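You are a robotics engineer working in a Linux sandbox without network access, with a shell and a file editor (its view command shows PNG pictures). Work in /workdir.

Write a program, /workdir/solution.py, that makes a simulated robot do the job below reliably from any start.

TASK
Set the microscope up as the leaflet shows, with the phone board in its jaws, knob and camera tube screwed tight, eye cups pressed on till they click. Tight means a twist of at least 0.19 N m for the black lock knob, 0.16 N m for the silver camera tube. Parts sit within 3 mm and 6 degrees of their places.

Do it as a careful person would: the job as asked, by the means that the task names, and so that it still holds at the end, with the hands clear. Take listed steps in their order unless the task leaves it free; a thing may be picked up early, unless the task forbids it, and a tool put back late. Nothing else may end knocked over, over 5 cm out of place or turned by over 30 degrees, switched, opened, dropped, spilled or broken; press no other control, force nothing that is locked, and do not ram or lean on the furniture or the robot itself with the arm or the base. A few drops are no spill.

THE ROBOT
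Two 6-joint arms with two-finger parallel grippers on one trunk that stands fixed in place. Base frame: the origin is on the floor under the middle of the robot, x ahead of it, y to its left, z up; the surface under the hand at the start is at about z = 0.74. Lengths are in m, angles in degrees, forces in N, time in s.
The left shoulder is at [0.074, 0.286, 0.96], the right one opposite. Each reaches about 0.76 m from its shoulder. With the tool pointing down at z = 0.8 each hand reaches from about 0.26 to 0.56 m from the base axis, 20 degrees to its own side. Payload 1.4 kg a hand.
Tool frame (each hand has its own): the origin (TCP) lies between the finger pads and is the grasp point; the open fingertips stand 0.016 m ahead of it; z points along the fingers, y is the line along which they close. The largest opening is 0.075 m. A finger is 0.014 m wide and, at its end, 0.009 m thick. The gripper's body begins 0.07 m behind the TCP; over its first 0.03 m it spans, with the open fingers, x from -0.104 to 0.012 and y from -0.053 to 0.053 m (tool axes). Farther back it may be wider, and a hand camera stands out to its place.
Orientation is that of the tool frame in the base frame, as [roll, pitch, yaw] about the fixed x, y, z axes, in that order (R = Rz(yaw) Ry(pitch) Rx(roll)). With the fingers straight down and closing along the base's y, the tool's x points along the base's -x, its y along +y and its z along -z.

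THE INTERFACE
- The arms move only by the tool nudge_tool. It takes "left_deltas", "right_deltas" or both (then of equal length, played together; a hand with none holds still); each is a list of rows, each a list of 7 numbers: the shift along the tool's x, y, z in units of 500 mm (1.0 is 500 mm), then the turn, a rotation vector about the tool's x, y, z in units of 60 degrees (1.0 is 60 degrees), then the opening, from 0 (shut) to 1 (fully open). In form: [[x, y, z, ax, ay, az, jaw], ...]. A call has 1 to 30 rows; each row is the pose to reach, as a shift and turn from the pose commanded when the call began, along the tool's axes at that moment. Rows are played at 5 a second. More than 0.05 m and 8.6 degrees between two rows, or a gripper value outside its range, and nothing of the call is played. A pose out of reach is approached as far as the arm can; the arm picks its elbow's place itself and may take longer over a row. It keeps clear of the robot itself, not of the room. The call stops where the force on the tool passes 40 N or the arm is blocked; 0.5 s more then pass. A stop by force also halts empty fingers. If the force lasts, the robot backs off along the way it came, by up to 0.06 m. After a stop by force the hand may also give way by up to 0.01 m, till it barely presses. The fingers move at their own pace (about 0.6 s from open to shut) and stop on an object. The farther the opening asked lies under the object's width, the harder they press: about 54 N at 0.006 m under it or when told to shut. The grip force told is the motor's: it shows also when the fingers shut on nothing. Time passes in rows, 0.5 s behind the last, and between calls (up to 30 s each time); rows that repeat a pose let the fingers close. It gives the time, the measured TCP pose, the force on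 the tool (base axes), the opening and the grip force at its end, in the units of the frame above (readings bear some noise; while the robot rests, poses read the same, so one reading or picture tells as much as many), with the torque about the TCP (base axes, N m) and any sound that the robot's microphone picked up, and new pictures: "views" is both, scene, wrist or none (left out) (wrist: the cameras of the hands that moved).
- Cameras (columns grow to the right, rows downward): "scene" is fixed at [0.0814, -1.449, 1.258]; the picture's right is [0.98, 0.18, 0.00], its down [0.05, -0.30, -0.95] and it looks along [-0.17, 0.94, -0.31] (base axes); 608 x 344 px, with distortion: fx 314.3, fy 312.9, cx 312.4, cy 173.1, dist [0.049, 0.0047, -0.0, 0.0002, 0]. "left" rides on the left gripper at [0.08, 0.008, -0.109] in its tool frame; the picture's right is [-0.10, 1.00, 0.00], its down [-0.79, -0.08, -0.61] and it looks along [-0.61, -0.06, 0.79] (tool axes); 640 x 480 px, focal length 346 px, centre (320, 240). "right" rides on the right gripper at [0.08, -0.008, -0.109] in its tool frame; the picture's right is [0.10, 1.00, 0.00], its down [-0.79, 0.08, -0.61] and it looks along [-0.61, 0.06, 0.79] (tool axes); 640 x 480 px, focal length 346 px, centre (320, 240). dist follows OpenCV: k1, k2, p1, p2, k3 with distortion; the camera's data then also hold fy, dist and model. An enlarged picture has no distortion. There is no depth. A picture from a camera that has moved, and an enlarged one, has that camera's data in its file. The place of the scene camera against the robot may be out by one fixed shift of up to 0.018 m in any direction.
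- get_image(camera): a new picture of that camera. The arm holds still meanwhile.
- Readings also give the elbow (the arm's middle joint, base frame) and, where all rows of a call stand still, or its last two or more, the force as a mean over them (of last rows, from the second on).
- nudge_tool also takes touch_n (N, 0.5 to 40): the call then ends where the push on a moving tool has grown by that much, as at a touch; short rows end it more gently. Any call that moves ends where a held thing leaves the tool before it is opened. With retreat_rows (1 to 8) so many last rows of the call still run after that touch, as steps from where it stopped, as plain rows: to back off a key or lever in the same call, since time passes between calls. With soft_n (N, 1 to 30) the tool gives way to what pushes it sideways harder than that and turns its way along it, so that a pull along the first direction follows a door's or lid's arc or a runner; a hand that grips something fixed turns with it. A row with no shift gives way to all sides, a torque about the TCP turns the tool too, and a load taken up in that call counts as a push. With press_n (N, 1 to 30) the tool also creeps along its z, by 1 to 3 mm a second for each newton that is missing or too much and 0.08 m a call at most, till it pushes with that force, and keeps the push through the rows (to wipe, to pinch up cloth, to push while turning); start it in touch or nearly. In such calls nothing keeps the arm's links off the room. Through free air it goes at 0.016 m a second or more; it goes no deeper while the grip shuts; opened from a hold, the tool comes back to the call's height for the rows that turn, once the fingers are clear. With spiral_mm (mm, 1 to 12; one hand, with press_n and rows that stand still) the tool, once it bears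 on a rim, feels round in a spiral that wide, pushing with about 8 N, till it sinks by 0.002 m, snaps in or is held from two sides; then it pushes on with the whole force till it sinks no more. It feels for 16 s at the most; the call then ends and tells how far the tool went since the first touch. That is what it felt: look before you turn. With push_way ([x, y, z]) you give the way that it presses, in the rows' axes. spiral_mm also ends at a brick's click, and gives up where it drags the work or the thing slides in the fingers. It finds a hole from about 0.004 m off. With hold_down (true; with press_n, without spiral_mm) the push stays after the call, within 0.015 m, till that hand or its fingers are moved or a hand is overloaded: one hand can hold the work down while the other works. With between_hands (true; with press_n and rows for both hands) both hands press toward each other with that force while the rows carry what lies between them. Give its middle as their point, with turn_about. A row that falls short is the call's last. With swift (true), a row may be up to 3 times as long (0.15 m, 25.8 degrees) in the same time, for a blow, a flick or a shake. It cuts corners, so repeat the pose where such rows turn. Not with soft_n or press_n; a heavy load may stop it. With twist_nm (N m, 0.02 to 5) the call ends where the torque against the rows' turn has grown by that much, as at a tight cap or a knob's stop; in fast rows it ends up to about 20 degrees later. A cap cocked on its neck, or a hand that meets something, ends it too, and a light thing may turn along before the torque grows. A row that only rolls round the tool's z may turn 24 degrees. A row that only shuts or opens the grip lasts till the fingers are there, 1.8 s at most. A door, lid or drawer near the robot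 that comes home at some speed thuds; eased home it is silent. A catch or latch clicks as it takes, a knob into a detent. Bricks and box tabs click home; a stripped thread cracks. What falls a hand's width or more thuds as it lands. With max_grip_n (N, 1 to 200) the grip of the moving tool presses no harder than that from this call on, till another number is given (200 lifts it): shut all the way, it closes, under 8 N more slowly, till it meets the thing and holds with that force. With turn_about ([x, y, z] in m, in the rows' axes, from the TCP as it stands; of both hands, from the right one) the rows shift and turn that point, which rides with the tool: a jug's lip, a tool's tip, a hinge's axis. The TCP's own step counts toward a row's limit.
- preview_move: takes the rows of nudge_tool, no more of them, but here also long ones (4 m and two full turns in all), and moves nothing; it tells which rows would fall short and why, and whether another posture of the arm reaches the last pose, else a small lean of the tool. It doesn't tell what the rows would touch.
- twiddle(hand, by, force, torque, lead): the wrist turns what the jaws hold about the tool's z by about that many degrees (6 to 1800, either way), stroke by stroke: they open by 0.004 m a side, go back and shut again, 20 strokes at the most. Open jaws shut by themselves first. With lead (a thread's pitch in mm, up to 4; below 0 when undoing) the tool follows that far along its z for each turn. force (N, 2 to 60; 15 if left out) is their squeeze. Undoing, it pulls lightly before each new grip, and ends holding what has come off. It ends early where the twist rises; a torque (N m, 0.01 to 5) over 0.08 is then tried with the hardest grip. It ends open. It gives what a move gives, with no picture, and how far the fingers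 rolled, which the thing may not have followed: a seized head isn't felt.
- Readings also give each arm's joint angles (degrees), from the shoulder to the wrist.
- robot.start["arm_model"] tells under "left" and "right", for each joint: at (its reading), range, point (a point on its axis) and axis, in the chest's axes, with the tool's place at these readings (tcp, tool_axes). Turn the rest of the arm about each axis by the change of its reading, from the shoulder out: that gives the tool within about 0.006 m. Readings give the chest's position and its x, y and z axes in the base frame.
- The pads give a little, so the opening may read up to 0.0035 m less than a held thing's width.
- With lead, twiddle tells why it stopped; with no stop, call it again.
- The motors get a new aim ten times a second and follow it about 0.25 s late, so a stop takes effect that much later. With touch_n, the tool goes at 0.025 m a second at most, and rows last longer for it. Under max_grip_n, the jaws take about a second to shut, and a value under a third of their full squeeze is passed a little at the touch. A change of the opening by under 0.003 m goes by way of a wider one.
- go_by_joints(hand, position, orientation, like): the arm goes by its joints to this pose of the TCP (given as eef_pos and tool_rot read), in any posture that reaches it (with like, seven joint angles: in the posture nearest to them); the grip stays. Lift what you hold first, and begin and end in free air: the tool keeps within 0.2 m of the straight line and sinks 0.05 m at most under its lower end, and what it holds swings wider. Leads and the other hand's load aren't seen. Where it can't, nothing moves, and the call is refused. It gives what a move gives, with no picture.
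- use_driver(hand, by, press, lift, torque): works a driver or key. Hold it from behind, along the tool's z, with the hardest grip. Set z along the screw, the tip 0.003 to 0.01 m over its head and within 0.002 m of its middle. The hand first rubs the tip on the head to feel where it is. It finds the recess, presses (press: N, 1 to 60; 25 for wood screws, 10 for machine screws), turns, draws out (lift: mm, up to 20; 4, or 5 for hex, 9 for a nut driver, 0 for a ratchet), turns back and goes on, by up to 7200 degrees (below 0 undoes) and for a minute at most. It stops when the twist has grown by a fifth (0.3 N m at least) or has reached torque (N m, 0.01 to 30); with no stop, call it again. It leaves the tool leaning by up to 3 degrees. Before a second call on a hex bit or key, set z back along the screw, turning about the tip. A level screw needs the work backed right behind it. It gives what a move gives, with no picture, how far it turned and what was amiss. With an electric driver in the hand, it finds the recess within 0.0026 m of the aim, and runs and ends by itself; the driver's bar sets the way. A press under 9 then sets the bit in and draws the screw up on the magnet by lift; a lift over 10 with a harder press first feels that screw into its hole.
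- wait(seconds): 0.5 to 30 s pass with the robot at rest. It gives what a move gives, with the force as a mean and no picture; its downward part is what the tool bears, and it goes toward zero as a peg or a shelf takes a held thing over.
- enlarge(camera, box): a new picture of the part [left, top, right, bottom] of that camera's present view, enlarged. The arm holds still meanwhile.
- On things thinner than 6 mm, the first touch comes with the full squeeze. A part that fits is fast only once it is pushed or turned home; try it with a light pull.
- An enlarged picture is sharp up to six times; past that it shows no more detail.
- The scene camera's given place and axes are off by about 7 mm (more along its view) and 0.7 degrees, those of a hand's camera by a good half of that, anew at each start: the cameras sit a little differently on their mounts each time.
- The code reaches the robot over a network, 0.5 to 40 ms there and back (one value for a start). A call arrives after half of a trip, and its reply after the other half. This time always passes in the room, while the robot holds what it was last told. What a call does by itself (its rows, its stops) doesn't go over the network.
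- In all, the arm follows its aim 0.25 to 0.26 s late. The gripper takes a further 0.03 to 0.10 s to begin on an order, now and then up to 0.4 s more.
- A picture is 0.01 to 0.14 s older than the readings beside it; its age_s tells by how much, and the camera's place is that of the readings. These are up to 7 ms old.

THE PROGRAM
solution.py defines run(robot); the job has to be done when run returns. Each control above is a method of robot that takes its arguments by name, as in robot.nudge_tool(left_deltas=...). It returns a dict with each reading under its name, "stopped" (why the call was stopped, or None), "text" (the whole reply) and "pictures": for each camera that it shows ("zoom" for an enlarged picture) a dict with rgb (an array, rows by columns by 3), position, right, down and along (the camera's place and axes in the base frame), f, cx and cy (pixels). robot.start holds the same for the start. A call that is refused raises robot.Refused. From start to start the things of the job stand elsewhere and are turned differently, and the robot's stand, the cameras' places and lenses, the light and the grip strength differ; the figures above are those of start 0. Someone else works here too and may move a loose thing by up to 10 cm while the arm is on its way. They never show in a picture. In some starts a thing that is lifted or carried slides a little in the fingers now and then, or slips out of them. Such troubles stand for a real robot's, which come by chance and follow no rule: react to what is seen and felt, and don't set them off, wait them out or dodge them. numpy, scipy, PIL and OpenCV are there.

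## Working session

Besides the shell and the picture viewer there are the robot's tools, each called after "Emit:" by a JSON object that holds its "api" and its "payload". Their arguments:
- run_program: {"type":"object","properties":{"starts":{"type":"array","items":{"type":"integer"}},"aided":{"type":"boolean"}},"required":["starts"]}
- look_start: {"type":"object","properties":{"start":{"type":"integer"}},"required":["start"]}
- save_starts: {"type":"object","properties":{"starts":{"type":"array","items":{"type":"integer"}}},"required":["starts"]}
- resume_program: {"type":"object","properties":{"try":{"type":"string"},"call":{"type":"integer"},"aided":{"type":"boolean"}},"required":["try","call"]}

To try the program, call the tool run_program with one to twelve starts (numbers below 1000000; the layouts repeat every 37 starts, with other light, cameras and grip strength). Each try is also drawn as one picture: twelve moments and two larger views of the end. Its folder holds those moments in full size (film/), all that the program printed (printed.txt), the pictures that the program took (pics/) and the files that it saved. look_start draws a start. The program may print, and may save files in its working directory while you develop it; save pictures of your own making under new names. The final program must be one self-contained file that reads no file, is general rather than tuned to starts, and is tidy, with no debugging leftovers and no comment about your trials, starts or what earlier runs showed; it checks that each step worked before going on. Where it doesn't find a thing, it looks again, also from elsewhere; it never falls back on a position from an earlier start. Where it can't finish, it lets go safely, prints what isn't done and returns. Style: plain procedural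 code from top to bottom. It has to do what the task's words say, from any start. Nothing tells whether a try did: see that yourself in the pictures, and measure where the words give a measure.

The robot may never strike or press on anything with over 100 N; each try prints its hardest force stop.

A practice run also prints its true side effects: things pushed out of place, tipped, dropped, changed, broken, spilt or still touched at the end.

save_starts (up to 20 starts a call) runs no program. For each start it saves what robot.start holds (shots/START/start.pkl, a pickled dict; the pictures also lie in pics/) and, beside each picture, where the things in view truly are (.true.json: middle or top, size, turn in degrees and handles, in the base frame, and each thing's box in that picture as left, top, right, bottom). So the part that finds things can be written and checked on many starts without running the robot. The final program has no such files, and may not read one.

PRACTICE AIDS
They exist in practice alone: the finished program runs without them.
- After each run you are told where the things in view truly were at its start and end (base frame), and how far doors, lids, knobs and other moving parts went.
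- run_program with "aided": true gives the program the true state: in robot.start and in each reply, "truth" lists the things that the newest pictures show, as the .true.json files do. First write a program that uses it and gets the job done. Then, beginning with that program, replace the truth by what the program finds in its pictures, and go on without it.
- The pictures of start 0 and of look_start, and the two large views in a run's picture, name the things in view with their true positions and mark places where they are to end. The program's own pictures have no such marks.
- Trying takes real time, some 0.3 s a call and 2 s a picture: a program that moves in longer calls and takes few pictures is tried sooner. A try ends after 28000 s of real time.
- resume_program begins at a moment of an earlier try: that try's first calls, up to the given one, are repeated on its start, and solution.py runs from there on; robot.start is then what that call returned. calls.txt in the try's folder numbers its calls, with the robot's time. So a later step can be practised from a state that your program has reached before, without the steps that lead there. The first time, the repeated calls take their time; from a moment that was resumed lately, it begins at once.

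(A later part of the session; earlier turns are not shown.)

```bash
cd /workdir && cat src/85_work.py src/90_run.py
```

```text
# ----------------------------------------------------------------------------------------------
# Working: finding, picking up, fitting and checking
# ----------------------------------------------------------------------------------------------

BENCH = ((0.14, 0.76), (-0.66, 0.58))
SURROUNDINGS = ((0.3, 0.95), (-0.5, 0.8))
PARTS = tuple(GRIPS)
# Postures from which the two arms' cameras together see each place on the bench from several sides.
LOOKOUTS = np.array([(-10, -4, 98, 48, 90, 0), (-34, 4, 94, 79, 91, -74), (-6, 18, 85, 74, 108, -96), (10, 26, 63, 80, 91, -108),
                     (39, 41, 43, 80, 93, -91), (43, 10, 86, 79, 86, 16), (25, -16, 106, 82, 96, 18), (10, 7, 94, 81, 111, 110)], float)
# How many millimetres off its aim a part may come down on its place, where that is not one.
LEEWAY = {"plate": 0.6, "jaw": 0.55, "board": 0.6, "knob": 0.7, "tube": 0.7, "column": 1.5, "sleeve": 1.3, "arm": 1.5, "body": 1.5}
# For the threads: the twist that counts as tight (N m), and how far the part goes down as it is screwed on (mm).
THREADS = {"knob": (0.19, 7), "tube": (0.16, 4)}
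STROKE_STEP, SPARE_STEPS = 7.5, 3


def sweep(world, variety=0):
    """Pictures of the whole bench from well above it, with the fingers shut so that they hide less."""
    views = []
    for hand in HANDS:
        for posture in LOOKOUTS if not held_by(world, hand) else ():
            world[hand]["jaw"] = 0.0
            posture = posture + variety * world["dice"].normal(0, [8, 4, 5, 0, 8, 25])
            views += view_from(world, hand, np.clip(posture - np.outer([0, 10, 20], [0, 1, 0, 0, 0, 0]), JOINT_LOW + 4, JOINT_HIGH - 4))
        world[hand]["jaw"] = float(not held_by(world, hand))
    return views


def survey(world):
    """Finds all things, and learns the errors of the arms and cameras on the way."""
    world["floor"] = TABLE + 0.17
    views = sweep(world)
    if not search(world, views, ["base"], BENCH, 0):
        raise Trouble("the base was not found")
    base = present(world, "base")[0]
    for hand in HANDS[::-1]:
        for aside, tilt, roll in ((0, 10, 80 * SIDE[hand]), (45 * SIDE[hand], 40, 0), (0, 10, -80 * SIDE[hand])):
            for view in view_of(world, hand, middle_of(world, base), 0.33, bearing(hand, middle_of(world, base)) + aside, tilt, roll):
                study_fingers(world, view)
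                views.append(view)
    worth = -norm(np.array([v["camera"][:3, 3] for v in views]) - middle_of(world, base))
    review(world, [views[k] for k in np.argsort(-worth)], [base])
    review(world, views, search(world, views, ["tray"], BENCH, 0))
    review(world, views, search(world, views, ["body", "arm"], BENCH))
    find_leaflet(world, views)
    search(world, views, ["carton", "box"], SURROUNDINGS)
    review(world, views, search(world, views, PARTS, BENCH))
    world["floor"] = TABLE + max([0.07] + [2 * t["shape"]["radius"] for t in world["things"] if t["lost"] and t["kind"] in PARTS])
    for thing in present(world, *PARTS):
        if thing["kind"] in TOP_HEAVY or thing["score"] < 0.45:
            look_closely(world, thing, middle_of(world, thing))
    for thing in world["things"]:
        if thing["lost"] and thing["kind"] in PARTS and not hunt(world, thing, None):
            raise Trouble(f"the {thing['kind']} was not found")
    world["floor"] = TABLE


def nearest_hand(place):
    return "left" if place[1] > 0 else "right"


def look_round(world, place, distance):
    """Pictures of a place from three sides, one after the other."""
    hand, turned = nearest_hand(place), world["dice"].uniform(-15, 15)
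    if held_by(world, hand) and abs(place[1]) < 0.25:
        hand = HANDS[hand == "left"]
    for far, aside, tilt in ((1, 0, 15), (1.15, 50, 32), (1.15, -50, 32)):
        yield from view_of(world, hand, place, far * distance, bearing(hand, place) + aside + turned, tilt)


def seen_anew(world, thing):
    """Looks at a thing from other sides; tells whether it is near where it is believed to be."""
    for k, view in enumerate(look_round(world, middle_of(world, thing), 0.17 + thing["shape"]["radius"])):
        loosen(world, thing, *np.array((2, 3, 3, 3) if thing["on"] else (6, 0.1, 0.1, 3)) * (1 + k / 2))
        if believable(study(world, view, [thing]).get(thing["slot"])):
            return True
    return False


def look_closely(world, thing, place, reach=0.035):
    """Searches new pictures of a place, so far round it, for a thing; tells whether it was found."""
    views = []
    for view in look_round(world, place, min(0.13 + 1.4 * reach + 2 * thing["shape"]["radius"], 0.42)):
        study(world, view)
        views.append(view)
    thing["lost"] = True
    others = [t for t in world["things"] if t["lost"] and t["kind"] == thing["kind"] and t is not thing]
    region = np.clip(place[:2, None] + [-reach, reach], *np.array(BENCH).T[..., None])
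    search(dict(world, things=[t for t in world["things"] if not any(t is other for other in others)]), views, [thing["kind"]], region,
           3 * (thing["kind"] != "base"))
    if not thing["lost"]:
        review(world, views, [thing])
    return not thing["lost"]


def follow_leads(world, thing):
    """Looks closely at the places that seemed most like a lost thing; tells whether it was at one of them."""
    leads, visited = sorted([lead for lead in world["leads"] if lead[1] == thing["kind"]], key=lambda lead: -lead[0]), []
    world["leads"] = [lead for lead in world["leads"] if lead[1] != thing["kind"]]
    for _, kind, at in leads:
        place = apply(at, thing["shape"]["middle"])
        if len(visited) < 3 and all(norm(place - old) > 0.03 for old in visited) and unclaimed(world, kind, at):
            visited.append(place)
            if look_closely(world, thing, place):
                return True
    return False


def hunt(world, thing, last):
    """Looks for a lost thing where it last was, if that is known, then round that place, then all over the bench."""
    if last is not None and any(look_closely(world, thing, last, reach) for reach in (0.035, 0.14)):
        return True
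    for variety in (0.5, 1):
        if follow_leads(world, thing):
            return True
        views = sweep(world, variety)
        review(world, views, present(world, "base", "tray"))
        for found in search(world, views, [thing["kind"]], BENCH, 2 * (thing["kind"] != "base")):
            review(world, views, [found])
            if variety < 1:
                look_closely(world, found, middle_of(world, found))
        if not thing["lost"]:
            return True
    return follow_leads(world, thing)


def find_again(world, thing):
    """Finds a thing that is not where it was believed to be."""
    thing["lost"] = False
    if (thing["on"] or thing["kind"] == "base") and seen_anew(world, thing):
        return
    last, world["leads"] = middle_of(world, thing) * [1, 1, 0] + (TABLE + 0.015) * UP, []
    thing.update(at=place_of(world, thing), lost=True, on=None, fitted=False)
    floor, world["floor"] = world["floor"], TABLE + (0.27 if thing["kind"] == "base" else max(2 * thing["shape"]["radius"], 0.07))
    try:
        if not hunt(world, thing, last):
            raise Trouble(f"the {thing['kind']} was not found")
    finally:
        world["floor"] = floor


def look_at(world, hand, *things):
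    """Takes a picture and learns from it; tells for each of these things whether it is where it was believed."""
    fits = study(world, take_view(world, hand), things)
    return [believable(fits.get(thing["slot"])) for thing in things]


def grip_spread(thing, *sizes):
    """A covariance, in a held thing's axes, from deviations in mm and degrees along and about the tool's axes."""
    to_own = adjoint(inverse(thing["at"]))
    return to_own @ np.diag(np.r_[np.array(sizes[:3]) * MM, np.radians(sizes[3:])] ** 2) @ to_own.T


def let_go(world, thing, on=None):
    hand = thing["on"]
    hand_over(world, thing, on)
    world[hand].update(load=NO_LOAD, droop=np.zeros(6))
    set_jaws(world, hand, min(thing["width"] + 0.011, OPENING))
    withdraw(world, hand, -BACK_OFF * tool_of(world, hand)[:3, 2])


def still_held(world, thing):
    """Checks the grip by its width; a thing that has gone is given up as lost."""
    hand = thing["on"]
    if world[hand]["width"] < thing["width"] - 0.006:
        hand_over(world, thing, None)
        world[hand].update(load=NO_LOAD, droop=np.zeros(6))
        thing["lost"] = True
        raise Trouble(f"the {thing['kind']} left the fingers")


def reach_round(world, thing, hand, tool, opening):
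    """Brings the open fingers round a thing, as this tool pose has it, after a close look; gives the pose taken."""
    arm, planned = world[hand], tool
    grasp = inverse(place_of(world, thing)) @ tool
    arm["jaw"] = float(opening / OPENING)
    travel(world, hand, reading_for(world, hand, tool @ shift(z=-BACK_OFF)))
    loosen(world, thing, *((0.5, 0.5, 0.3, 1) if thing["on"] else (2, 0.3, 0.3, 3)))
    if not look_at(world, hand, thing)[0]:
        thing["lost"] = True
        raise Trouble(f"the {thing['kind']} is not where it was")
    tools = place_of(world, thing) @ likenesses(thing["kind"]) @ grasp
    tool = tools[angle_of(inverse(planned) @ tools).argmin()]
    glide(world, hand, tool @ shift(z=0.008 - BACK_OFF), tool, from_afar=True)
    for slack in (1, 1.3, 2.4):
        off = to_twist(inverse(tool) @ tool_of(world, hand))
        if (np.abs(off[:3]) < slack * np.array([0.002, 0.002, 0.0014])).all():
            return tool
        if slack > 2 or norm(off[:3]) > 0.008:
            arm["failures"].append(arm["read"])
            withdraw(world, hand, -BACK_OFF * tool[:3, 2])
            thing["lost"] = True
            raise Trouble(f"the fingers did not get round the {thing['kind']}")
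        trim(world, hand, tool)


def pick_up(world, thing, move):
    hand, arm = move["hand"], world[move["hand"]]
    tool = reach_round(world, thing, hand, move["tool"], move["opening"])
    grasp = inverse(place_of(world, thing)) @ tool
    if move["skewed"]:
        skew = inverse(move["square"]) @ move["tool"]
        grasp = grasp @ inverse(skew) @ shift(x=skew[0, 3])
    set_jaws(world, hand, 0, max_grip_n=25 if thing["kind"] == "board" else 200)
    if not -0.0045 < arm["width"] - move["width"] < 0.002:
        set_jaws(world, hand, max(arm["width"] + 0.008, move["opening"]))
        withdraw(world, hand, -BACK_OFF * tool[:3, 2])
        thing["lost"] = True
        raise Trouble(f"the fingers did not close on the {thing['kind']} as they should")
    centred = inverse(grasp @ from_twist(to_twist(inverse(tool) @ tool_of(world, hand)) * [1, 0, 1, 0, 1, 0]))
    hand_over(world, thing, hand)
    thing.update(width=move["width"], fitted=False, taken=dict(move, tool=tool_of(world, hand), posture=arm["read"]))
    if move["skewed"]:
        thing["at"] = centred
        put_thing(world, thing, centred, grip_spread(thing, 2.5, 0.3, 2.5, 0.6, 7, 0.6), hand)
    else:
        world["spread"][slots(thing), slots(thing)] += grip_spread(thing, 0.6, 3, 0.4, 4, 1.2, 4)
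        suppose(world, thing, centred, grip_spread(thing, 30, 0.25, 30, 0.5, 60, 0.5))
    arm["load"] = (KINDS[thing["kind"]][2], *apply(thing["at"], thing["shape"]["centre"]))
    withdraw(world, hand, move["station"]["way"] * (move["station"]["travel"] + 0.03), 0.006)
    check_grip(world, thing, fresh=True)


def check_grip(world, thing, *others, fresh=False):
    """Sees whether a thing has slid in the fingers, and how far; tells whether any of the others was seen."""
    still_held(world, thing)
    view = take_view(world, thing["on"])
    scene = scene_of(world, view, [thing] + [t for t in present(world) if t is not thing])
    wide = grip_spread(thing, 3, 0.3, 3, 0.7, 7, 0.7)
    fit = match(view, scene, 0, wide)
    if fit and fit["fit"] < 0.6:
        farther = match(view, scene, 0, 9 * wide)
        fit = farther if believable(farther) and farther["fit"] > fit["fit"] + 0.15 else fit
    slid = believable(fit) and fit["slid"] > (4 if fresh else 1.3)
    if slid:
        world["spread"][slots(thing), slots(thing)] += wide * min(fit["slid"] / 6, 3) ** 2
    fits = study(world, view, others + (thing,) * bool(slid or fresh))
    world[thing["on"]]["load"] = (KINDS[thing["kind"]][2], *apply(thing["at"], thing["shape"]["centre"]))
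    return any(believable(fits.get(other["slot"])) for other in others)


def foot_of(thing):
    """The corners of the end with which a thing goes into its place, in its own axes."""
    at, form, half, low, _ = thing["shape"]["solids"][0]
    return apply(at, [(x * half[0], y * half[1], low) for x in (-1, 1) for y in (-1, 1)] if form == "square" else [(0, 0, low)])


def height_over(world, thing, seat):
    """How far a thing's foot is above its seat, along the seat's z."""
    return apply(inverse(seat) @ place_of(world, thing), foot_of(thing).mean(0))[2] - foot_of(thing)[0, 2]


def lower_into(world, thing, move):
    """Brings a held thing over its station and puts it in, trying beside its first aim if it meets the rim."""
    hand, stop = move["hand"], move["station"]
    arm, host, depth, way = world[hand], stop["host"], stop["travel"], stop["way"]
    seat_on_host = inverse(place_of(world, host)) @ move["tool"] @ thing["at"]
    aside = move["tool"][:3, 1]
    onward = np.cross(aside, way)

    def tool_at(height):
        return pose(None, offset) @ place_of(world, host) @ seat_on_host @ shift(z=height) @ inverse(thing["at"])

    def height():
        return height_over(world, thing, place_of(world, host) @ seat_on_host)

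    offset = np.zeros(3)
    travel(world, hand, reading_for(world, hand, tool_at(depth + 0.002)) - [0, 1.7, 0, 0, 0, 0])
    world["clicked"] = False
    for attempt, (x, y) in enumerate(((0, 0), (1.2, 0), (-1.2, 0), (0, 0.9), (0, -0.9), (2.4, 0), (-2.4, 0))):
        offset = (x * onward + y * aside) * MM
        if attempt in (0, 1, 3, 5):
            stack = stack_under(host)
            loosen(world, stack[-1], 0.3, 0.01, 0.01, 0.2)
            if not check_grip(world, thing, *stack):
                stack[-1]["lost"] = True
                raise Trouble(f"the {stack[-1]['kind']} is not where it was")
        shoulder, _ = line_up(world, hand, tool_at(depth), apply(thing["at"], foot_of(thing)), way, LEEWAY.get(thing["kind"], 1) * MM)
        aim = arm["read"] - sag_of(world, hand, arm["read"])
        steps = np.arange(arm["read"][1], shoulder + 0.5, 0.4)[1:] - arm["read"][1]
        play(world, hand, [aim + np.eye(6)[1] * (lag_of(world, hand, arm["read"])[1] + step) for step in [0, *steps]])
        glide(world, hand, tool_at(depth - 0.002), tool_at(max(depth - 0.013, -0.006)), 0.003)
        if thing["kind"] == "cup":
            touching = arm["read"]
            for newtons in (7, 11, 16, 22, 3) if height() < 0.005 else ():
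                press(world, hand, touching, place_of(world, thing)[:3, 3], -way * (3 if world["clicked"] else newtons))
            if world["clicked"] or height() < 0:
                return True
< truncated lines 292-335 >
... if move is None:
            return False
        carry_out(world, thing, move)
        if any(move["station"] is goal for goal in goals):
            return True
    return False


def release(world, thing):
    """Sets a held thing down wherever that can be done, if need be where it was taken from."""
    world[thing["on"]]["failures"].append(thing["taken"]["posture"])
    if not put_aside(world, thing, np.zeros((1, 3)), 0):
        carry_out(world, thing, thing["taken"])


def make_room(world, thing, move):
    """Moves the loose parts away that stand in the way of a pushy plan; tells whether any was moved."""
    parts = [t for t in present(world, *PARTS) if t is not thing and not t["fitted"]]
    blockers, centres, radii = {}, [], []
    for h, hand in enumerate(HANDS):
        if len(links := move["chain"][move["chain"]["hand"] == h]):
            blockers.update({t["slot"]: t for t in parts
                             if room_prices(without_parts(world, t), thing, hand, move["stops"], links).max() >= NEVER})
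            balls = arm_balls(frames_at(world, hand, reading_for(world, hand, links["tool"])), links["opening"])
            centres.append(balls[0].reshape(-1, 3))
            radii.append(np.tile(balls[1], len(links)))
    return any([put_aside(world, other, np.vstack(centres), np.concatenate(radii)) for other in blockers.values()])


def shove(world, thing):
    """Pushes a thing that the fingers cannot get round to where it has more room; tells whether there was a way."""
    plan = None if thing["on"] or thing["shoves"] > 4 else best_shove(world, thing, 2500) or best_shove(world, thing, 25000)
    if plan is None:
        return False
    thing["shoves"] += 1
    hand, tool, way = plan
    start = inverse(place_of(world, thing)) @ tool
    world[hand]["jaw"] = 0.0
    travel(world, hand, reading_for(world, hand, shift(z=0.04) @ tool))
    loosen(world, thing, 2, 0.3, 0.3, 3)
    if look_at(world, hand, thing)[0]:
        tool = pose(None, (place_of(world, thing) @ start)[:3, 3] * [1, 1, 0] + tool[2, 3] * UP) @ pose(tool[:3, :3])
        glide(world, hand, shift(z=0.032) @ tool, tool, from_afar=True)
        glide(world, hand, tool, pose(None, way) @ tool, 0.004)
        thing["at"] = pose(None, 0.85 * way) @ thing["at"]
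        glide(world, hand, tool_of(world, hand), pose(None, 0.04 * UP + 0.85 * way) @ tool)
    thing["lost"] = True
    return True


def stroke_room(world, thing, hand, tools, width):
    """For tool poses round a thing, whether the hand can take each."""
    q = reading_for(world, hand, tools)
    free = slack_of(q) > 3
    if free.any():
        free[free] = room_at(world, hand, q[free], width, thing, far=0.01) > 0.003
    return free


def best_stroke(world, thing, seat):
    """The hand and the tool poses of a long and steady clockwise stroke on a thing at this seat, and where to enter it."""
    grasps, widths, prices = grasps_of(thing["kind"])
    spins, best = turn("z", -np.arange(0, 360, STROKE_STEP)), (0, None, None)
    for k in np.argsort(-np.abs(grasps[:, 2, 2])):
        worth = (0.4 - 0.6 * grasps[k, 2, 2]) * (1 - 0.3 * prices[k])
        for hand in HANDS if grasps[k, 2, 2] < -0.2 and worth * 27 > best[0] else ():
            tools = seat @ spins @ grasps[k]
            free = stroke_room(world, thing, hand, tools, loose_width(widths[k]))
            runs = np.cumprod([np.roll(free, -n) for n in range(27)], 0).sum(0)
            if worth * runs.max() > best[0] and runs.max() > SPARE_STEPS + 3:
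                tools = np.roll(tools, -runs.argmax(), 0)[:runs.max() - SPARE_STEPS]
                entries = shift(z=0.007) @ tools @ shift(z=-BACK_OFF)
                ease = slack_of(reading_for(world, hand, entries)) * stroke_room(world, thing, hand, entries, loose_width(widths[k]))
                if ease.max() > 0:
                    best = worth * runs.max(), hand, tools, ease.argmax()
    if best[1] is None:
        raise Trouble(f"no way was found to turn the {thing['kind']}")
    return best[1:]


def start_thread(world, thing):
    """Turns a held thing that rests on its thread, pressing a little, as far as the hand can go."""
    hand, at = thing["on"], place_of(world, thing)
    tools = at @ shift(z=-0.003) @ turn("z", -np.arange(0, 120, STROKE_STEP)) @ inverse(thing["at"])
    free = stroke_room(world, thing, hand, shift(z=0.003) @ tools, thing["width"])
    follow(world, hand, tools[:max(np.cumprod(free[1:]).sum() + 1, 4)])


def twist_on(world, hand, reply, seat):
    """The torque with which a thing at this seat resists being turned clockwise, with the joints' friction in it."""
    lever = tool_of(world, hand)[:3, 3] - seat[:3, 3]
    return (reply[hand + "_wrist_torque"] + np.cross(lever, reply[hand + "_force"])) @ seat[:3, 2]


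def tighten(world, hand, reply, seat, least):
    """Turns on in small steps till the twist is well over what is asked; tells whether it came to that."""
    arm = world[hand]
    for _ in range(round(SPARE_STEPS * STROKE_STEP / 1.5)):
        if twist_on(world, hand, reply, seat) > least + 0.25:
            return True
        tool = tool_of(world, hand)
        step = np.diff(reading_for(world, hand, np.array([tool, seat @ turn("z", -1.5) @ inverse(seat) @ tool])), axis=0)[0]
        reply = play(world, hand, [arm["aim"] + step / 2, arm["aim"] + step])
    return twist_on(world, hand, reply, seat) > least + 0.2


def screw_home(world, thing, seat):
    """Screws a thing that sits on its thread down to this pose on its host, stroke by stroke, till it is tight."""
    host, width, least = thing["on"], GRIPS[thing["kind"]][0][1] * MM, THREADS[thing["kind"]][0]
    hand, tools, entry = best_stroke(world, thing, place_of(world, host) @ seat)
    stroke = inverse(place_of(world, host) @ seat) @ tools
    arm, tight, away = world[hand], False, True
    for strokes_left in range(int(10 * 360 / STROKE_STEP / (len(tools) - 1)), -1, -1):
        if away:
            reach_round(world, thing, hand, shift(z=thing["at"][2, 3] - seat[2, 3]) @ tools[entry], loose_width(width))
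        home = place_of(world, host) @ seat
        tools = home @ stroke
        glide_round(world, hand, tools, 0)
        set_jaws(world, hand, 0, max_grip_n=200)
        gripped = abs(arm["width"] - width) < 0.003
        if gripped:
            reply = follow(world, hand, tools, twist_nm=0.33)
            if reply["stopped"] or twist_on(world, hand, reply, home) > 0.25:
                tight = tighten(world, hand, reply, home, least)
        away = tight or arm["adrift"] or not gripped or not strokes_left
        set_jaws(world, hand, loose_width(width))
        if away:
            glide_round(world, hand, tools, entry)
            withdraw(world, hand, -BACK_OFF * tool_of(world, hand)[:3, 2])
            put_thing(world, thing, seat @ mm(z=3 * (not tight)), spread_of(1, 3, 2, 2), host)
        if tight:
            return check_place(world, thing, hand)
    raise Trouble(f"the {thing['kind']} does not get tight")


def glide_round(world, hand, tools, last):
    """Follows a row of tool poses from the one that the tool is nearest to up to the one with this number."""
    first = angle_of(inverse(tool_of(world, hand)) @ tools).argmin()
    if first != last:
        follow(world, hand, tools[np.linspace(first, last, abs(first - last) + 1).astype(int)])


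def check_place(world, thing, hand):
    """Looks at a thing that has just been let go."""
    thing["lost"] = not (look_at(world, hand, thing)[0] or seen_anew(world, thing))


def carry_out(world, thing, move):
    """Picks a thing up, or leaves it at a station, as the move says."""
    stop = move["station"]
    if thing["on"] not in HANDS:
        pick_up(world, thing, move)
    elif stop["host"] is None:
        set_down(world, thing, move)
    elif lower_into(world, thing, move):
        if thing["kind"] in THREADS:
            start_thread(world, thing)
        let_go(world, thing, stop["host"])
        put_thing(world, thing, inverse(place_of(world, stop["host"])) @ stop["at"],
                  spread_of(1, 5 if stop["host"]["kind"] == "tray" else 1.5, 2, 2), stop["host"])
        thing["sunk"] = stop["travel"]
        check_place(world, thing, move["hand"])
    else:
        raise Trouble(f"the {thing['kind']} did not go in")


def sits_at(thing, host, seat):
    """Whether a thing is at this seat; one with a thread may be anywhere along it."""
    if thing["lost"] or thing["on"] is not host:
        return False
    if thing["kind"] in THREADS:
        gap, angle = misfit(thing, seat @ shift(z=(inverse(seat) @ thing["at"])[2, 3]))
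        return gap < 0.003 and angle < 6
    gap, angle = misfit(thing, seat)
    return gap < 0.002 and angle < 4


def make_fast(world, thing, seat):
    """Tightens a thing that is at its seat, if it has a thread, and counts it as fitted."""
    if thing["kind"] in THREADS:
        seat = seat @ mm(z=-THREADS[thing["kind"]][1])
        screw_home(world, thing, seat)
        if thing["lost"] or misfit(thing, seat)[0] > 0.003:
            raise Trouble(f"the {thing['kind']} is tight but not home")
    suppose(world, thing, seat, spread_of(0.3, 0.2, 0.3, 0.4))
    thing["fitted"] = True


def change_seats(world, thing, seats, depth):
    """If a part can get only to the seat that its twin has, moves the twin on to the free one; tells whether it did."""
    for twin in present(world, thing["kind"]):
        if twin["fitted"] and thing["kind"] in TOP_HEAVY:
            emptied = dict(world, things=[t for t in world["things"] if t is not twin])
            if next_move(emptied, thing, seat_stations(world, thing["kind"], [(twin["on"], twin["at"])], depth)) and \
                    next_move(world, twin, seat_stations(world, thing["kind"], seats, depth)):
                twin["fitted"] = False
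                fit_one(world, [twin], seats, depth)
                return True
    return False


def fit_one(world, parts, seats, depth):
    """Brings one of these parts to one of these seats, each a host and a pose on it, or clears the way for that."""
    for _ in range(24):
        for thing in [stack_under(seats[0][0])[-1], *parts]:
            if thing["lost"]:
                find_again(world, thing)
        for thing, (host, seat) in itertools.product(parts, seats):
            if sits_at(thing, host, seat):
                return make_fast(world, thing, seat)
        goals = seat_stations(world, parts[0]["kind"], seats, depth)
        parts, moves = [t for t in parts if t["on"] in HANDS] or parts, []
        for thing in parts:
            if not any(move["price"] < 6 for _, move in moves) and (move := next_move(world, thing, goals)):
                moves.append((thing, move))
        if moves:
            thing, move = min(moves, key=lambda pair: pair[1]["price"])
            carry_out(world, thing, move)
            parts = [thing]
        elif parts[0]["on"] in HANDS:
            release(world, parts[0])
        elif change_seats(world, parts[0], seats, depth):
            return None
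        elif not any((move := next_move(world, thing, goals, pushy=True)) and make_room(world, thing, move) or shove(world, thing)
                     for thing in parts):
            raise Trouble(f"no way was found to bring the {parts[0]['kind']} to its place")
    raise Trouble(f"the {parts[0]['kind']} did not get to its place")


# ----------------------------------------------------------------------------------------------
# The leaflet's steps
# ----------------------------------------------------------------------------------------------

EYE_TUBES = [BODY_HEAD @ mm(x, 0, -22) for x in (30, -30)]
# The part, what it goes on, its seats there, and how many millimetres it slides in.
STEPS = [
    ("plate", "base", [mm(0, -33.5, 20)], 4.2),
    ("jaw", "plate", [turn("z", spin) @ mm(-39.4, 0, 1) for spin in (0, 180)], 9),
    ("board", "plate", [mm(z=19)], 9),
    ("lamp", "base", [mm(x, 33.5, 21) for x in (72, -72)], 17),
    ("column", "base", [mm(0, 71.5, 20)], 46),
    ("sleeve", "column", [mm(z=46)], 100),
    ("arm", "column", [mm(z=94)], 52),
    ("knob", "column", [mm(z=152)], 2),
    ("body", "arm", [mm(0, -105, -24.8)], 44.5),
    ("tube", "body", [mm(0, 20, 93)], 4.5),
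    ("camera", "tube", [mm(z=14)], 20),
    ("eyepiece", "body", EYE_TUBES, 22),
    ("cup", "eyepiece", [mm(z=45.5)], 6.5),
]


def free_seats(world, kind, host_kind, poses):
    return [(host, at) for host in world["things"] if host["kind"] == host_kind for at in poses
            if not any(t["fitted"] and t["kind"] == kind and t["on"]["slot"] == host["slot"] and misfit(t, at)[0] < 0.01 for t in world["things"])]


def clear_ahead(world):
    """Moves those parts away from the base that would be hard to get at once the microscope stands tall."""
    future, awkward = dict(world, things=[dict(thing) for thing in world["things"]]), []
    base = middle_of(world, present(world, "base")[0])
    for kind, host_kind, poses, depth in STEPS:
        for real, thing in zip(world["things"], future["things"]):
            if thing["kind"] == kind and not thing["fitted"]:
                seats = free_seats(future, kind, host_kind, poses)
                if not thing["lost"] and host_kind != "base" and norm(middle_of(future, thing) - base) < 0.3:
                    move = next_move(future, thing, seat_stations(future, kind, seats, depth * MM))
                    awkward += [real] * (move is None or bool(move["skewed"]))
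                thing.update(on=seats[0][0], at=seats[0][1], fitted=True, lost=False)
    for thing in awkward:
        put_aside(world, thing, base[None], 0.2)


def do_step(world, kind, host_kind, poses, depth):
    """Fits all parts of a kind, trying again after each trouble."""
    troubles, cleared = 0, kind != "column"
    while parts := [t for t in world["things"] if t["kind"] == kind and not t["fitted"]]:
        try:
            if not cleared:
                cleared = True
                clear_ahead(world)
            set_free(world, kind)
            fit_one(world, parts, free_seats(world, kind, host_kind, poses), depth * MM)
        except Trouble as trouble:
            troubles += 1 + 2 * str(trouble).startswith("no way") + 3 * str(trouble).endswith("not found")
            if troubles > 7:
                raise
            print(f"Trying again: {trouble}.")


def set_free(world, kind=None):
    """Sets down what the hands hold, unless it is of this kind, and finds the loose parts that were lost from sight."""
    for hand in HANDS:
        if (thing := held_by(world, hand)) and thing["kind"] != kind:
            release(world, thing)
    for thing in world["things"]:
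        if kind and thing["lost"] and thing["kind"] in PARTS:
            find_again(world, thing)


def run(robot):
    world = new_world(robot)
    try:
        survey(world)
        for step in STEPS:
            do_step(world, *step)
    except Trouble as trouble:
        print(f"Not done: {trouble}.")
```

```bash
cd /workdir && sed -n 288,340p src/85_work.py; cat src/80_move.py
```

```text
            for newtons in (7, 11, 16, 22, 3) if height() < 0.005 else ():
                press(world, hand, touching, place_of(world, thing)[:3, 3], -way * (3 if world["clicked"] else newtons))
            if world["clicked"] or height() < 0:
                return True
        elif height() < max(depth - 0.006, 0.3 * depth, 0.0022):
            if depth > 0.007:
                glide(world, hand, tool_at(height() - 0.002), tool_at(-0.006), 0.005)
            if height() < np.clip(0.45 * depth, 0.0022, 0.008):
                return True
        still_held(world, thing)
        glide(world, hand, tool_of(world, hand), tool_at(depth + 0.014))
    arm["failures"].append(arm["read"])
    return False


def set_down(world, thing, move):
    """Sets a held thing on the table."""
    hand, seat = move["hand"], move["tool"] @ thing["at"]
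    travel(world, hand, reading_for(world, hand, shift(z=0.03) @ move["tool"]))
    check_grip(world, thing)
    tool = seat @ inverse(thing["at"])
    glide(world, hand, shift(z=0.02) @ tool, shift(z=-0.003) @ tool, 0.004, from_afar=True)
    let_go(world, thing)
    loosen(world, thing, 1.5, 1, 2, 3)
    thing["sunk"] = 0.0
    look_at(world, hand, thing)


def misfit(thing, seat):
    """How many metres and degrees a thing on its host is from this seat."""
    off = inverse(seat) @ thing["at"]
    middle = thing["shape"]["middle"]
    return norm(apply(off, middle) - middle), angle_of(off @ likenesses(thing["kind"])).min() \
        if KINDS[thing["kind"]][1] != ROUND else angle_between(off[:3, 2], UP)


def seat_stations(world, kind, seats, depth):
    return [station(place_of(world, host) @ at, host, depth, (place_of(world, host) @ at)[:3, 2], twist=30 * (kind in THREADS))
            for host, at in seats]


def put_aside(world, thing, centres, radii):
    """Carries a thing to a free place outside these balls; tells whether there was a way."""
    for _ in range(6):
        goals = [stop for stop in resting_stations(world, thing, 12) if stop["host"] is None and
                 (norm(centres - apply(stop["at"], thing["shape"]["middle"])) - radii).min() > thing["shape"]["radius"] + 0.01]
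        move = next_move(world, thing, goals) if goals else None
        if move is None:
            return False
        carry_out(world, thing, move)
        if any(move["station"] is goal for goal in goals):
            return True
    return False


# ----------------------------------------------------------------------------------------------
# Moving: rows are worked out in joint space, with the joints' friction and sag made up for
# ----------------------------------------------------------------------------------------------

SOFTNESS = np.array([0.75, 0.75, 0.75, 5.2, 5.4, 5.7])  # degrees that each joint yields to a N m


class Trouble(Exception):
    """A step did not go as it should."""


def hear(world, reply):
    world["clicked"] |= any(sound in str(reply.get("heard")) for sound in ("snap", "click"))
    for hand in HANDS:
        note_joints(world, hand, joints_for(hand, tool_read(reply, hand)))
        world[hand].update(width=reply[hand + "_width"], torque=np.array(reply[hand + "_wrist_torque"]))
    return reply


def sag_of(world, hand, q):
    """By how many degrees the load in the hand pulls the joints down."""
    return SOFTNESS * (weight_torques(hand, q, world[hand]["load"]) - weight_torques(hand, q)) + world[hand]["droop"]


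def lag_of(world, hand, q):
    """By how many degrees the joints trail their aims; their friction grows with the weight that they bear."""
    torques = np.abs(weight_torques(hand, q, world[hand]["load"]))
    return world[hand]["lag"] + np.array([0, 0.09, 0.1, 0, 0, 0]) * torques


def play(world, hand, aims, **options):
    """Sends the arm through these joint aims, one to a row; gives the last reply."""
    arm = world[hand]
    aims = np.vstack([arm["aim"], np.clip(np.vstack([*aims]), JOINT_LOW - [40, 0, 20, 0, 12, 0], JOINT_HIGH + [40, 0, 0, 0, 12, 0])])
    steps = inverse(forward(hand, aims[:-1])) @ forward(hand, aims[1:])
    pieces = np.int32(np.maximum(norm(steps[:, :3, 3]) / 0.046, angle_of(steps) / 8.2)) + 1
    aims = np.vstack([np.linspace(a, b, n + 1)[1:] for a, b, n in zip(aims, aims[1:], pieces)])
    while len(aims):
        steps = inverse(forward(hand, arm["aim"])) @ forward(hand, aims[:30])
        count = max(1, int(np.cumprod(angle_of(steps) < 150).sum()))
        rows = np.c_[steps[:, :3, 3] / 0.5, Rotation.from_matrix(steps[:, :3, :3]).as_rotvec(degrees=True) / 60,
                     np.full(len(steps), arm["jaw"])]
        reply = hear(world, world["robot"].nudge_tool(**{hand + "_deltas": rows[:count].tolist()}, **options))
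        if reply["stopped"]:
            for each in HANDS:
                world[each].update(aim=world[each]["read"] - sag_of(world, each, world[each]["read"]), adrift=True)
            if thing := held_by(world, hand):
                still_held(world, thing)
            break
        arm["aim"], aims = aims[count - 1], aims[count:]
    return reply


def jump(world, hand, q):
    """An absolute move to a posture near by. It sets the arm's aim anew, which is not known after a stop."""
    arm = world[hand]
    aim = q - sag_of(world, hand, q)
    tool = forward(hand, aim)
    try:
        hear(world, world["robot"].go_by_joints(
            hand=hand, position=tool[:3, 3].tolist(), like=np.insert(aim, 2, 0).tolist(),
            orientation=Rotation.from_matrix(tool[:3, :3]).as_euler("xyz", degrees=True).tolist()))
        arm.update(aim=aim, adrift=False)
    except world["robot"].Refused:
        pass


def set_jaws(world, hand, width, **options):
    world[hand]["jaw"] = float(np.clip(width / OPENING, 0, 1))
    return play(world, hand, [world[hand]["aim"]] * 4, **options)


def travel(world, hand, goal):
    """Goes through free air to a posture, once the other arm is out of the way."""
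    arm, other = world[hand], HANDS[hand == "left"]
    if goal is not PARK and np.abs(world[other]["read"] - PARK).max() > 5:
        travel(world, other, PARK)
        world[other]["adrift"] = True
    for attempt in range(3):
        rows = find_route(world, hand, goal)
        if rows is None:
            break
        if arm["adrift"] and len(rows):
            skipped = min(3 * attempt, len(rows) - 1)
            jump(world, hand, rows[skipped] if skipped else arm["read"])
            rows = rows[skipped:]
        rows = np.vstack([arm["read"], rows])
        if len(rows) > 3:
            rows = np.vstack([rows[0], 0.65 * rows[0] + 0.35 * rows[1], rows[1:-1], 0.35 * rows[-2] + 0.65 * rows[-1], rows[-1]])
        ahead = np.diff(rows, axis=0)
        aims = rows[1:] + lag_of(world, hand, goal) * np.clip(ahead / 0.1, -1, 1) * 0.7 - [sag_of(world, hand, q) for q in rows[1:]]
        if len(aims):
            play(world, hand, aims)
        if not arm["adrift"]:
            learn_droop(arm, goal, 1)
            if np.abs(arm["read"] - goal).max() < 3:
                return
        arm["adrift"] = True
    arm["failures"].append(goal)
    raise Trouble("the arm found no free way")


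def run_up(lag, aim, way):
    """Rows that back the joints off and bring them to their aim at a steady pace, which friction upsets least."""
    pace = np.array([0.2, 0.5, 0.5, 0.5, 0.5, 0.5])
    return [aim - way * back for back in [2 * lag + 3.2 * pace] * 2 + [2 * pace, pace, 0]]


def learn_lag(arm, goal, way):
    """After a move through free air: joints that fell short of their goal trail more than was thought."""
    if arm["load"][0] < 0.15:
        arm["lag"] += 0.12 * np.clip(way * (goal - arm["read"]), -0.5, 0.5)
    learn_droop(arm, goal, np.abs(way))


def learn_droop(arm, goal, moved):
    """With a heavy load, what these joints missed their goal by is mostly its doing."""
    mass = arm["load"][0]
    arm["droop"] = np.clip(arm["droop"] + min(mass, 0.5) * moved * (arm["read"] - goal), -4 * mass, 4 * mass)


def leaning_readings(world, hand, tools):
    """The joint readings for tool poses; where the wrist cannot bend far enough, the tool leans about its tip."""
    for _ in range(12):
        q = reading_for(world, hand, tools)
        excess = np.maximum(q[:, 3] - JOINT_HIGH[3] + 1, 0)
        if excess.max() < 0.3:
            break
        axis = link_frames(hand, q[-1])[3][:3, 1]
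        tools = pose(turn(axis, -0.3 * np.minimum(excess, 10))[:, :3, :3] @ tools[:, :3, :3], tools[:, :3, 3])
    return q


def follow(world, hand, tools, from_afar=False, **options):
    """Takes the tool truly through these poses, a row to each after the first."""
    arm, q = world[hand], leaning_readings(world, hand, tools)
    ways = np.sign(np.diff(q, axis=0)) * (np.ptp(q, axis=0) > 0.12)
    sag, lag = sag_of(world, hand, q[-1]), lag_of(world, hand, q[-1])
    lead = [q[0] + ways[0] * lag - sag]
    if from_afar:
        ways = np.where(ways == 0, 1, ways)
        lead = run_up(lag, q[0] + ways[0] * lag - sag, ways[0])
    lead = list(rows_between(hand, arm["aim"], lead[0], 0.02, 5)) + lead[1:]
    reply = play(world, hand, lead + list(q[1:] + ways * lag - sag), **options)
    if from_afar and not arm["load"][0]:
        learn_lag(arm, q[-1], ways[-1])
    return reply


def glide(world, hand, start, end, pace=0.006, from_afar=False, **options):
    """A straight move of the tool at so many metres a row, which slows down at its end."""
    twist = to_twist(inverse(start) @ end)
    step = 1 / max(norm(twist[:3]) / pace, np.degrees(norm(twist[3:])) / 3, 1)
    slow = min(step, 0.55 / (np.ptp(reading_for(world, hand, np.array([start, end])), axis=0).max() + 1e-6))
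    parts = np.r_[np.linspace(0, 1 - 2 * slow, int(1 / step) + 2), 1 - slow, 1] if slow < 0.25 else np.linspace(0, 1, int(1 / slow) + 2)
    return follow(world, hand, np.array([start @ from_twist(twist * part) for part in parts]), from_afar, **options)


def trim(world, hand, tool):
    """Moves the joints that are farthest from where they should be for this pose."""
    arm = world[hand]
    off = reading_for(world, hand, tool) - arm["read"]
    aim = arm["read"] + (off + np.sign(off) * lag_of(world, hand, arm["read"])) * (np.abs(off) > 0.2) - sag_of(world, hand, arm["read"])
    play(world, hand, [aim - 0.6 * off, aim])


def press(world, hand, touching, point, force):
    """From this posture, in which the tool or its load touches something, presses on a point with a force (N)."""
    torques = np.r_[force, np.cross(point, force)] @ joint_motions(hand, touching)[0]
    aim = touching + SOFTNESS * torques + np.clip(torques / 0.3, -1, 1) * lag_of(world, hand, touching)
    play(world, hand, np.linspace(world[hand]["aim"], aim - sag_of(world, hand, touching), 4)[1:])


def withdraw(world, hand, way, pace=0.008):
    """A straight move from where the tool stands by this shift in the base frame."""
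    tool = tool_of(world, hand)
    return glide(world, hand, tool, pose(None, way) @ tool, pace)


def line_up(world, hand, tool, corners, way, play_left):
    """Sets the other joints so that the shoulder alone will bring these points of the tool to their places.

    Gives the shoulder's reading for that and by how much the points will then miss across the way."""
    arm = world[hand]
    goal = reading_for(world, hand, tool)
    points = apply(tool, corners)
    motions = np.radians(joint_motions(hand, goal)[0])
    slopes = motions[:3] + np.cross(motions[3:].T, points[:, None]).transpose(0, 2, 1)
    centre = slopes.mean(0)
    sides = np.where(np.linalg.solve(motions, np.r_[-way, 0, 0, 0]) < 0, -1.0, 1.0)
    for attempt in range(6):
        off = arm["read"] - goal
        off[1] = 0
        off[1] = -(way @ centre @ off) / (way @ centre[:, 1])
        misses = slopes @ off
        miss = norm(misses - np.outer(misses @ way, way)).max()
        allowed = play_left * (1 + attempt / 6)
        if (miss < allowed and np.abs(off[3:]).max() < 0.8) or attempt == 5:
            return goal[1] + off[1], miss
        swing = norm(np.moveaxis(slopes - centre, 2, 0)).max(1) * np.abs(off)
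        redo = np.r_[[False] * 3, ((swing > 0.5 * allowed) | (np.abs(off) > 0.6))[3:]]
        wrist = off[3:] * ~redo[3:]
        wanted = goal + np.r_[-np.linalg.solve(centre[:, :3], centre[:, 3:] @ wrist), wrist]
        redo[[0, 2]] = np.abs(arm["read"] - wanted)[[0, 2]] * norm(centre.T)[[0, 2]] > 0.35 * allowed
        redo[0] |= not redo.any()
        lag = lag_of(world, hand, goal)
        aim = np.where(redo, wanted + sides * lag, arm["read"]) - sag_of(world, hand, goal)
        play(world, hand, run_up(lag, aim, sides * redo))
        learn_lag(arm, wanted, sides * redo)


def take_view(world, hand):
    arm = world[hand]
    reply = play(world, hand, [arm["aim"]] * 2, views="wrist")
    return dict(make_view(reply["pictures"][hand], camera_of(world, hand)), hand=hand, width=arm["width"], q=arm["read"])


def view_from(world, hand, postures):
    """A list with a picture from the first of these postures that the arm gets to; it is empty if there is none."""
    if len(postures):
        postures = postures[room_at(world, hand, postures, world[hand]["width"], carried=carried_points(world, hand)) > 0.03]
    for q in postures[:2]:
        try:
            travel(world, hand, q)
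            return [take_view(world, hand)]
        except Trouble:
            continue
    return []


def view_of(world, hand, target, *wish):
    return view_from(world, hand, viewpoints(world, hand, target, *wish))
```

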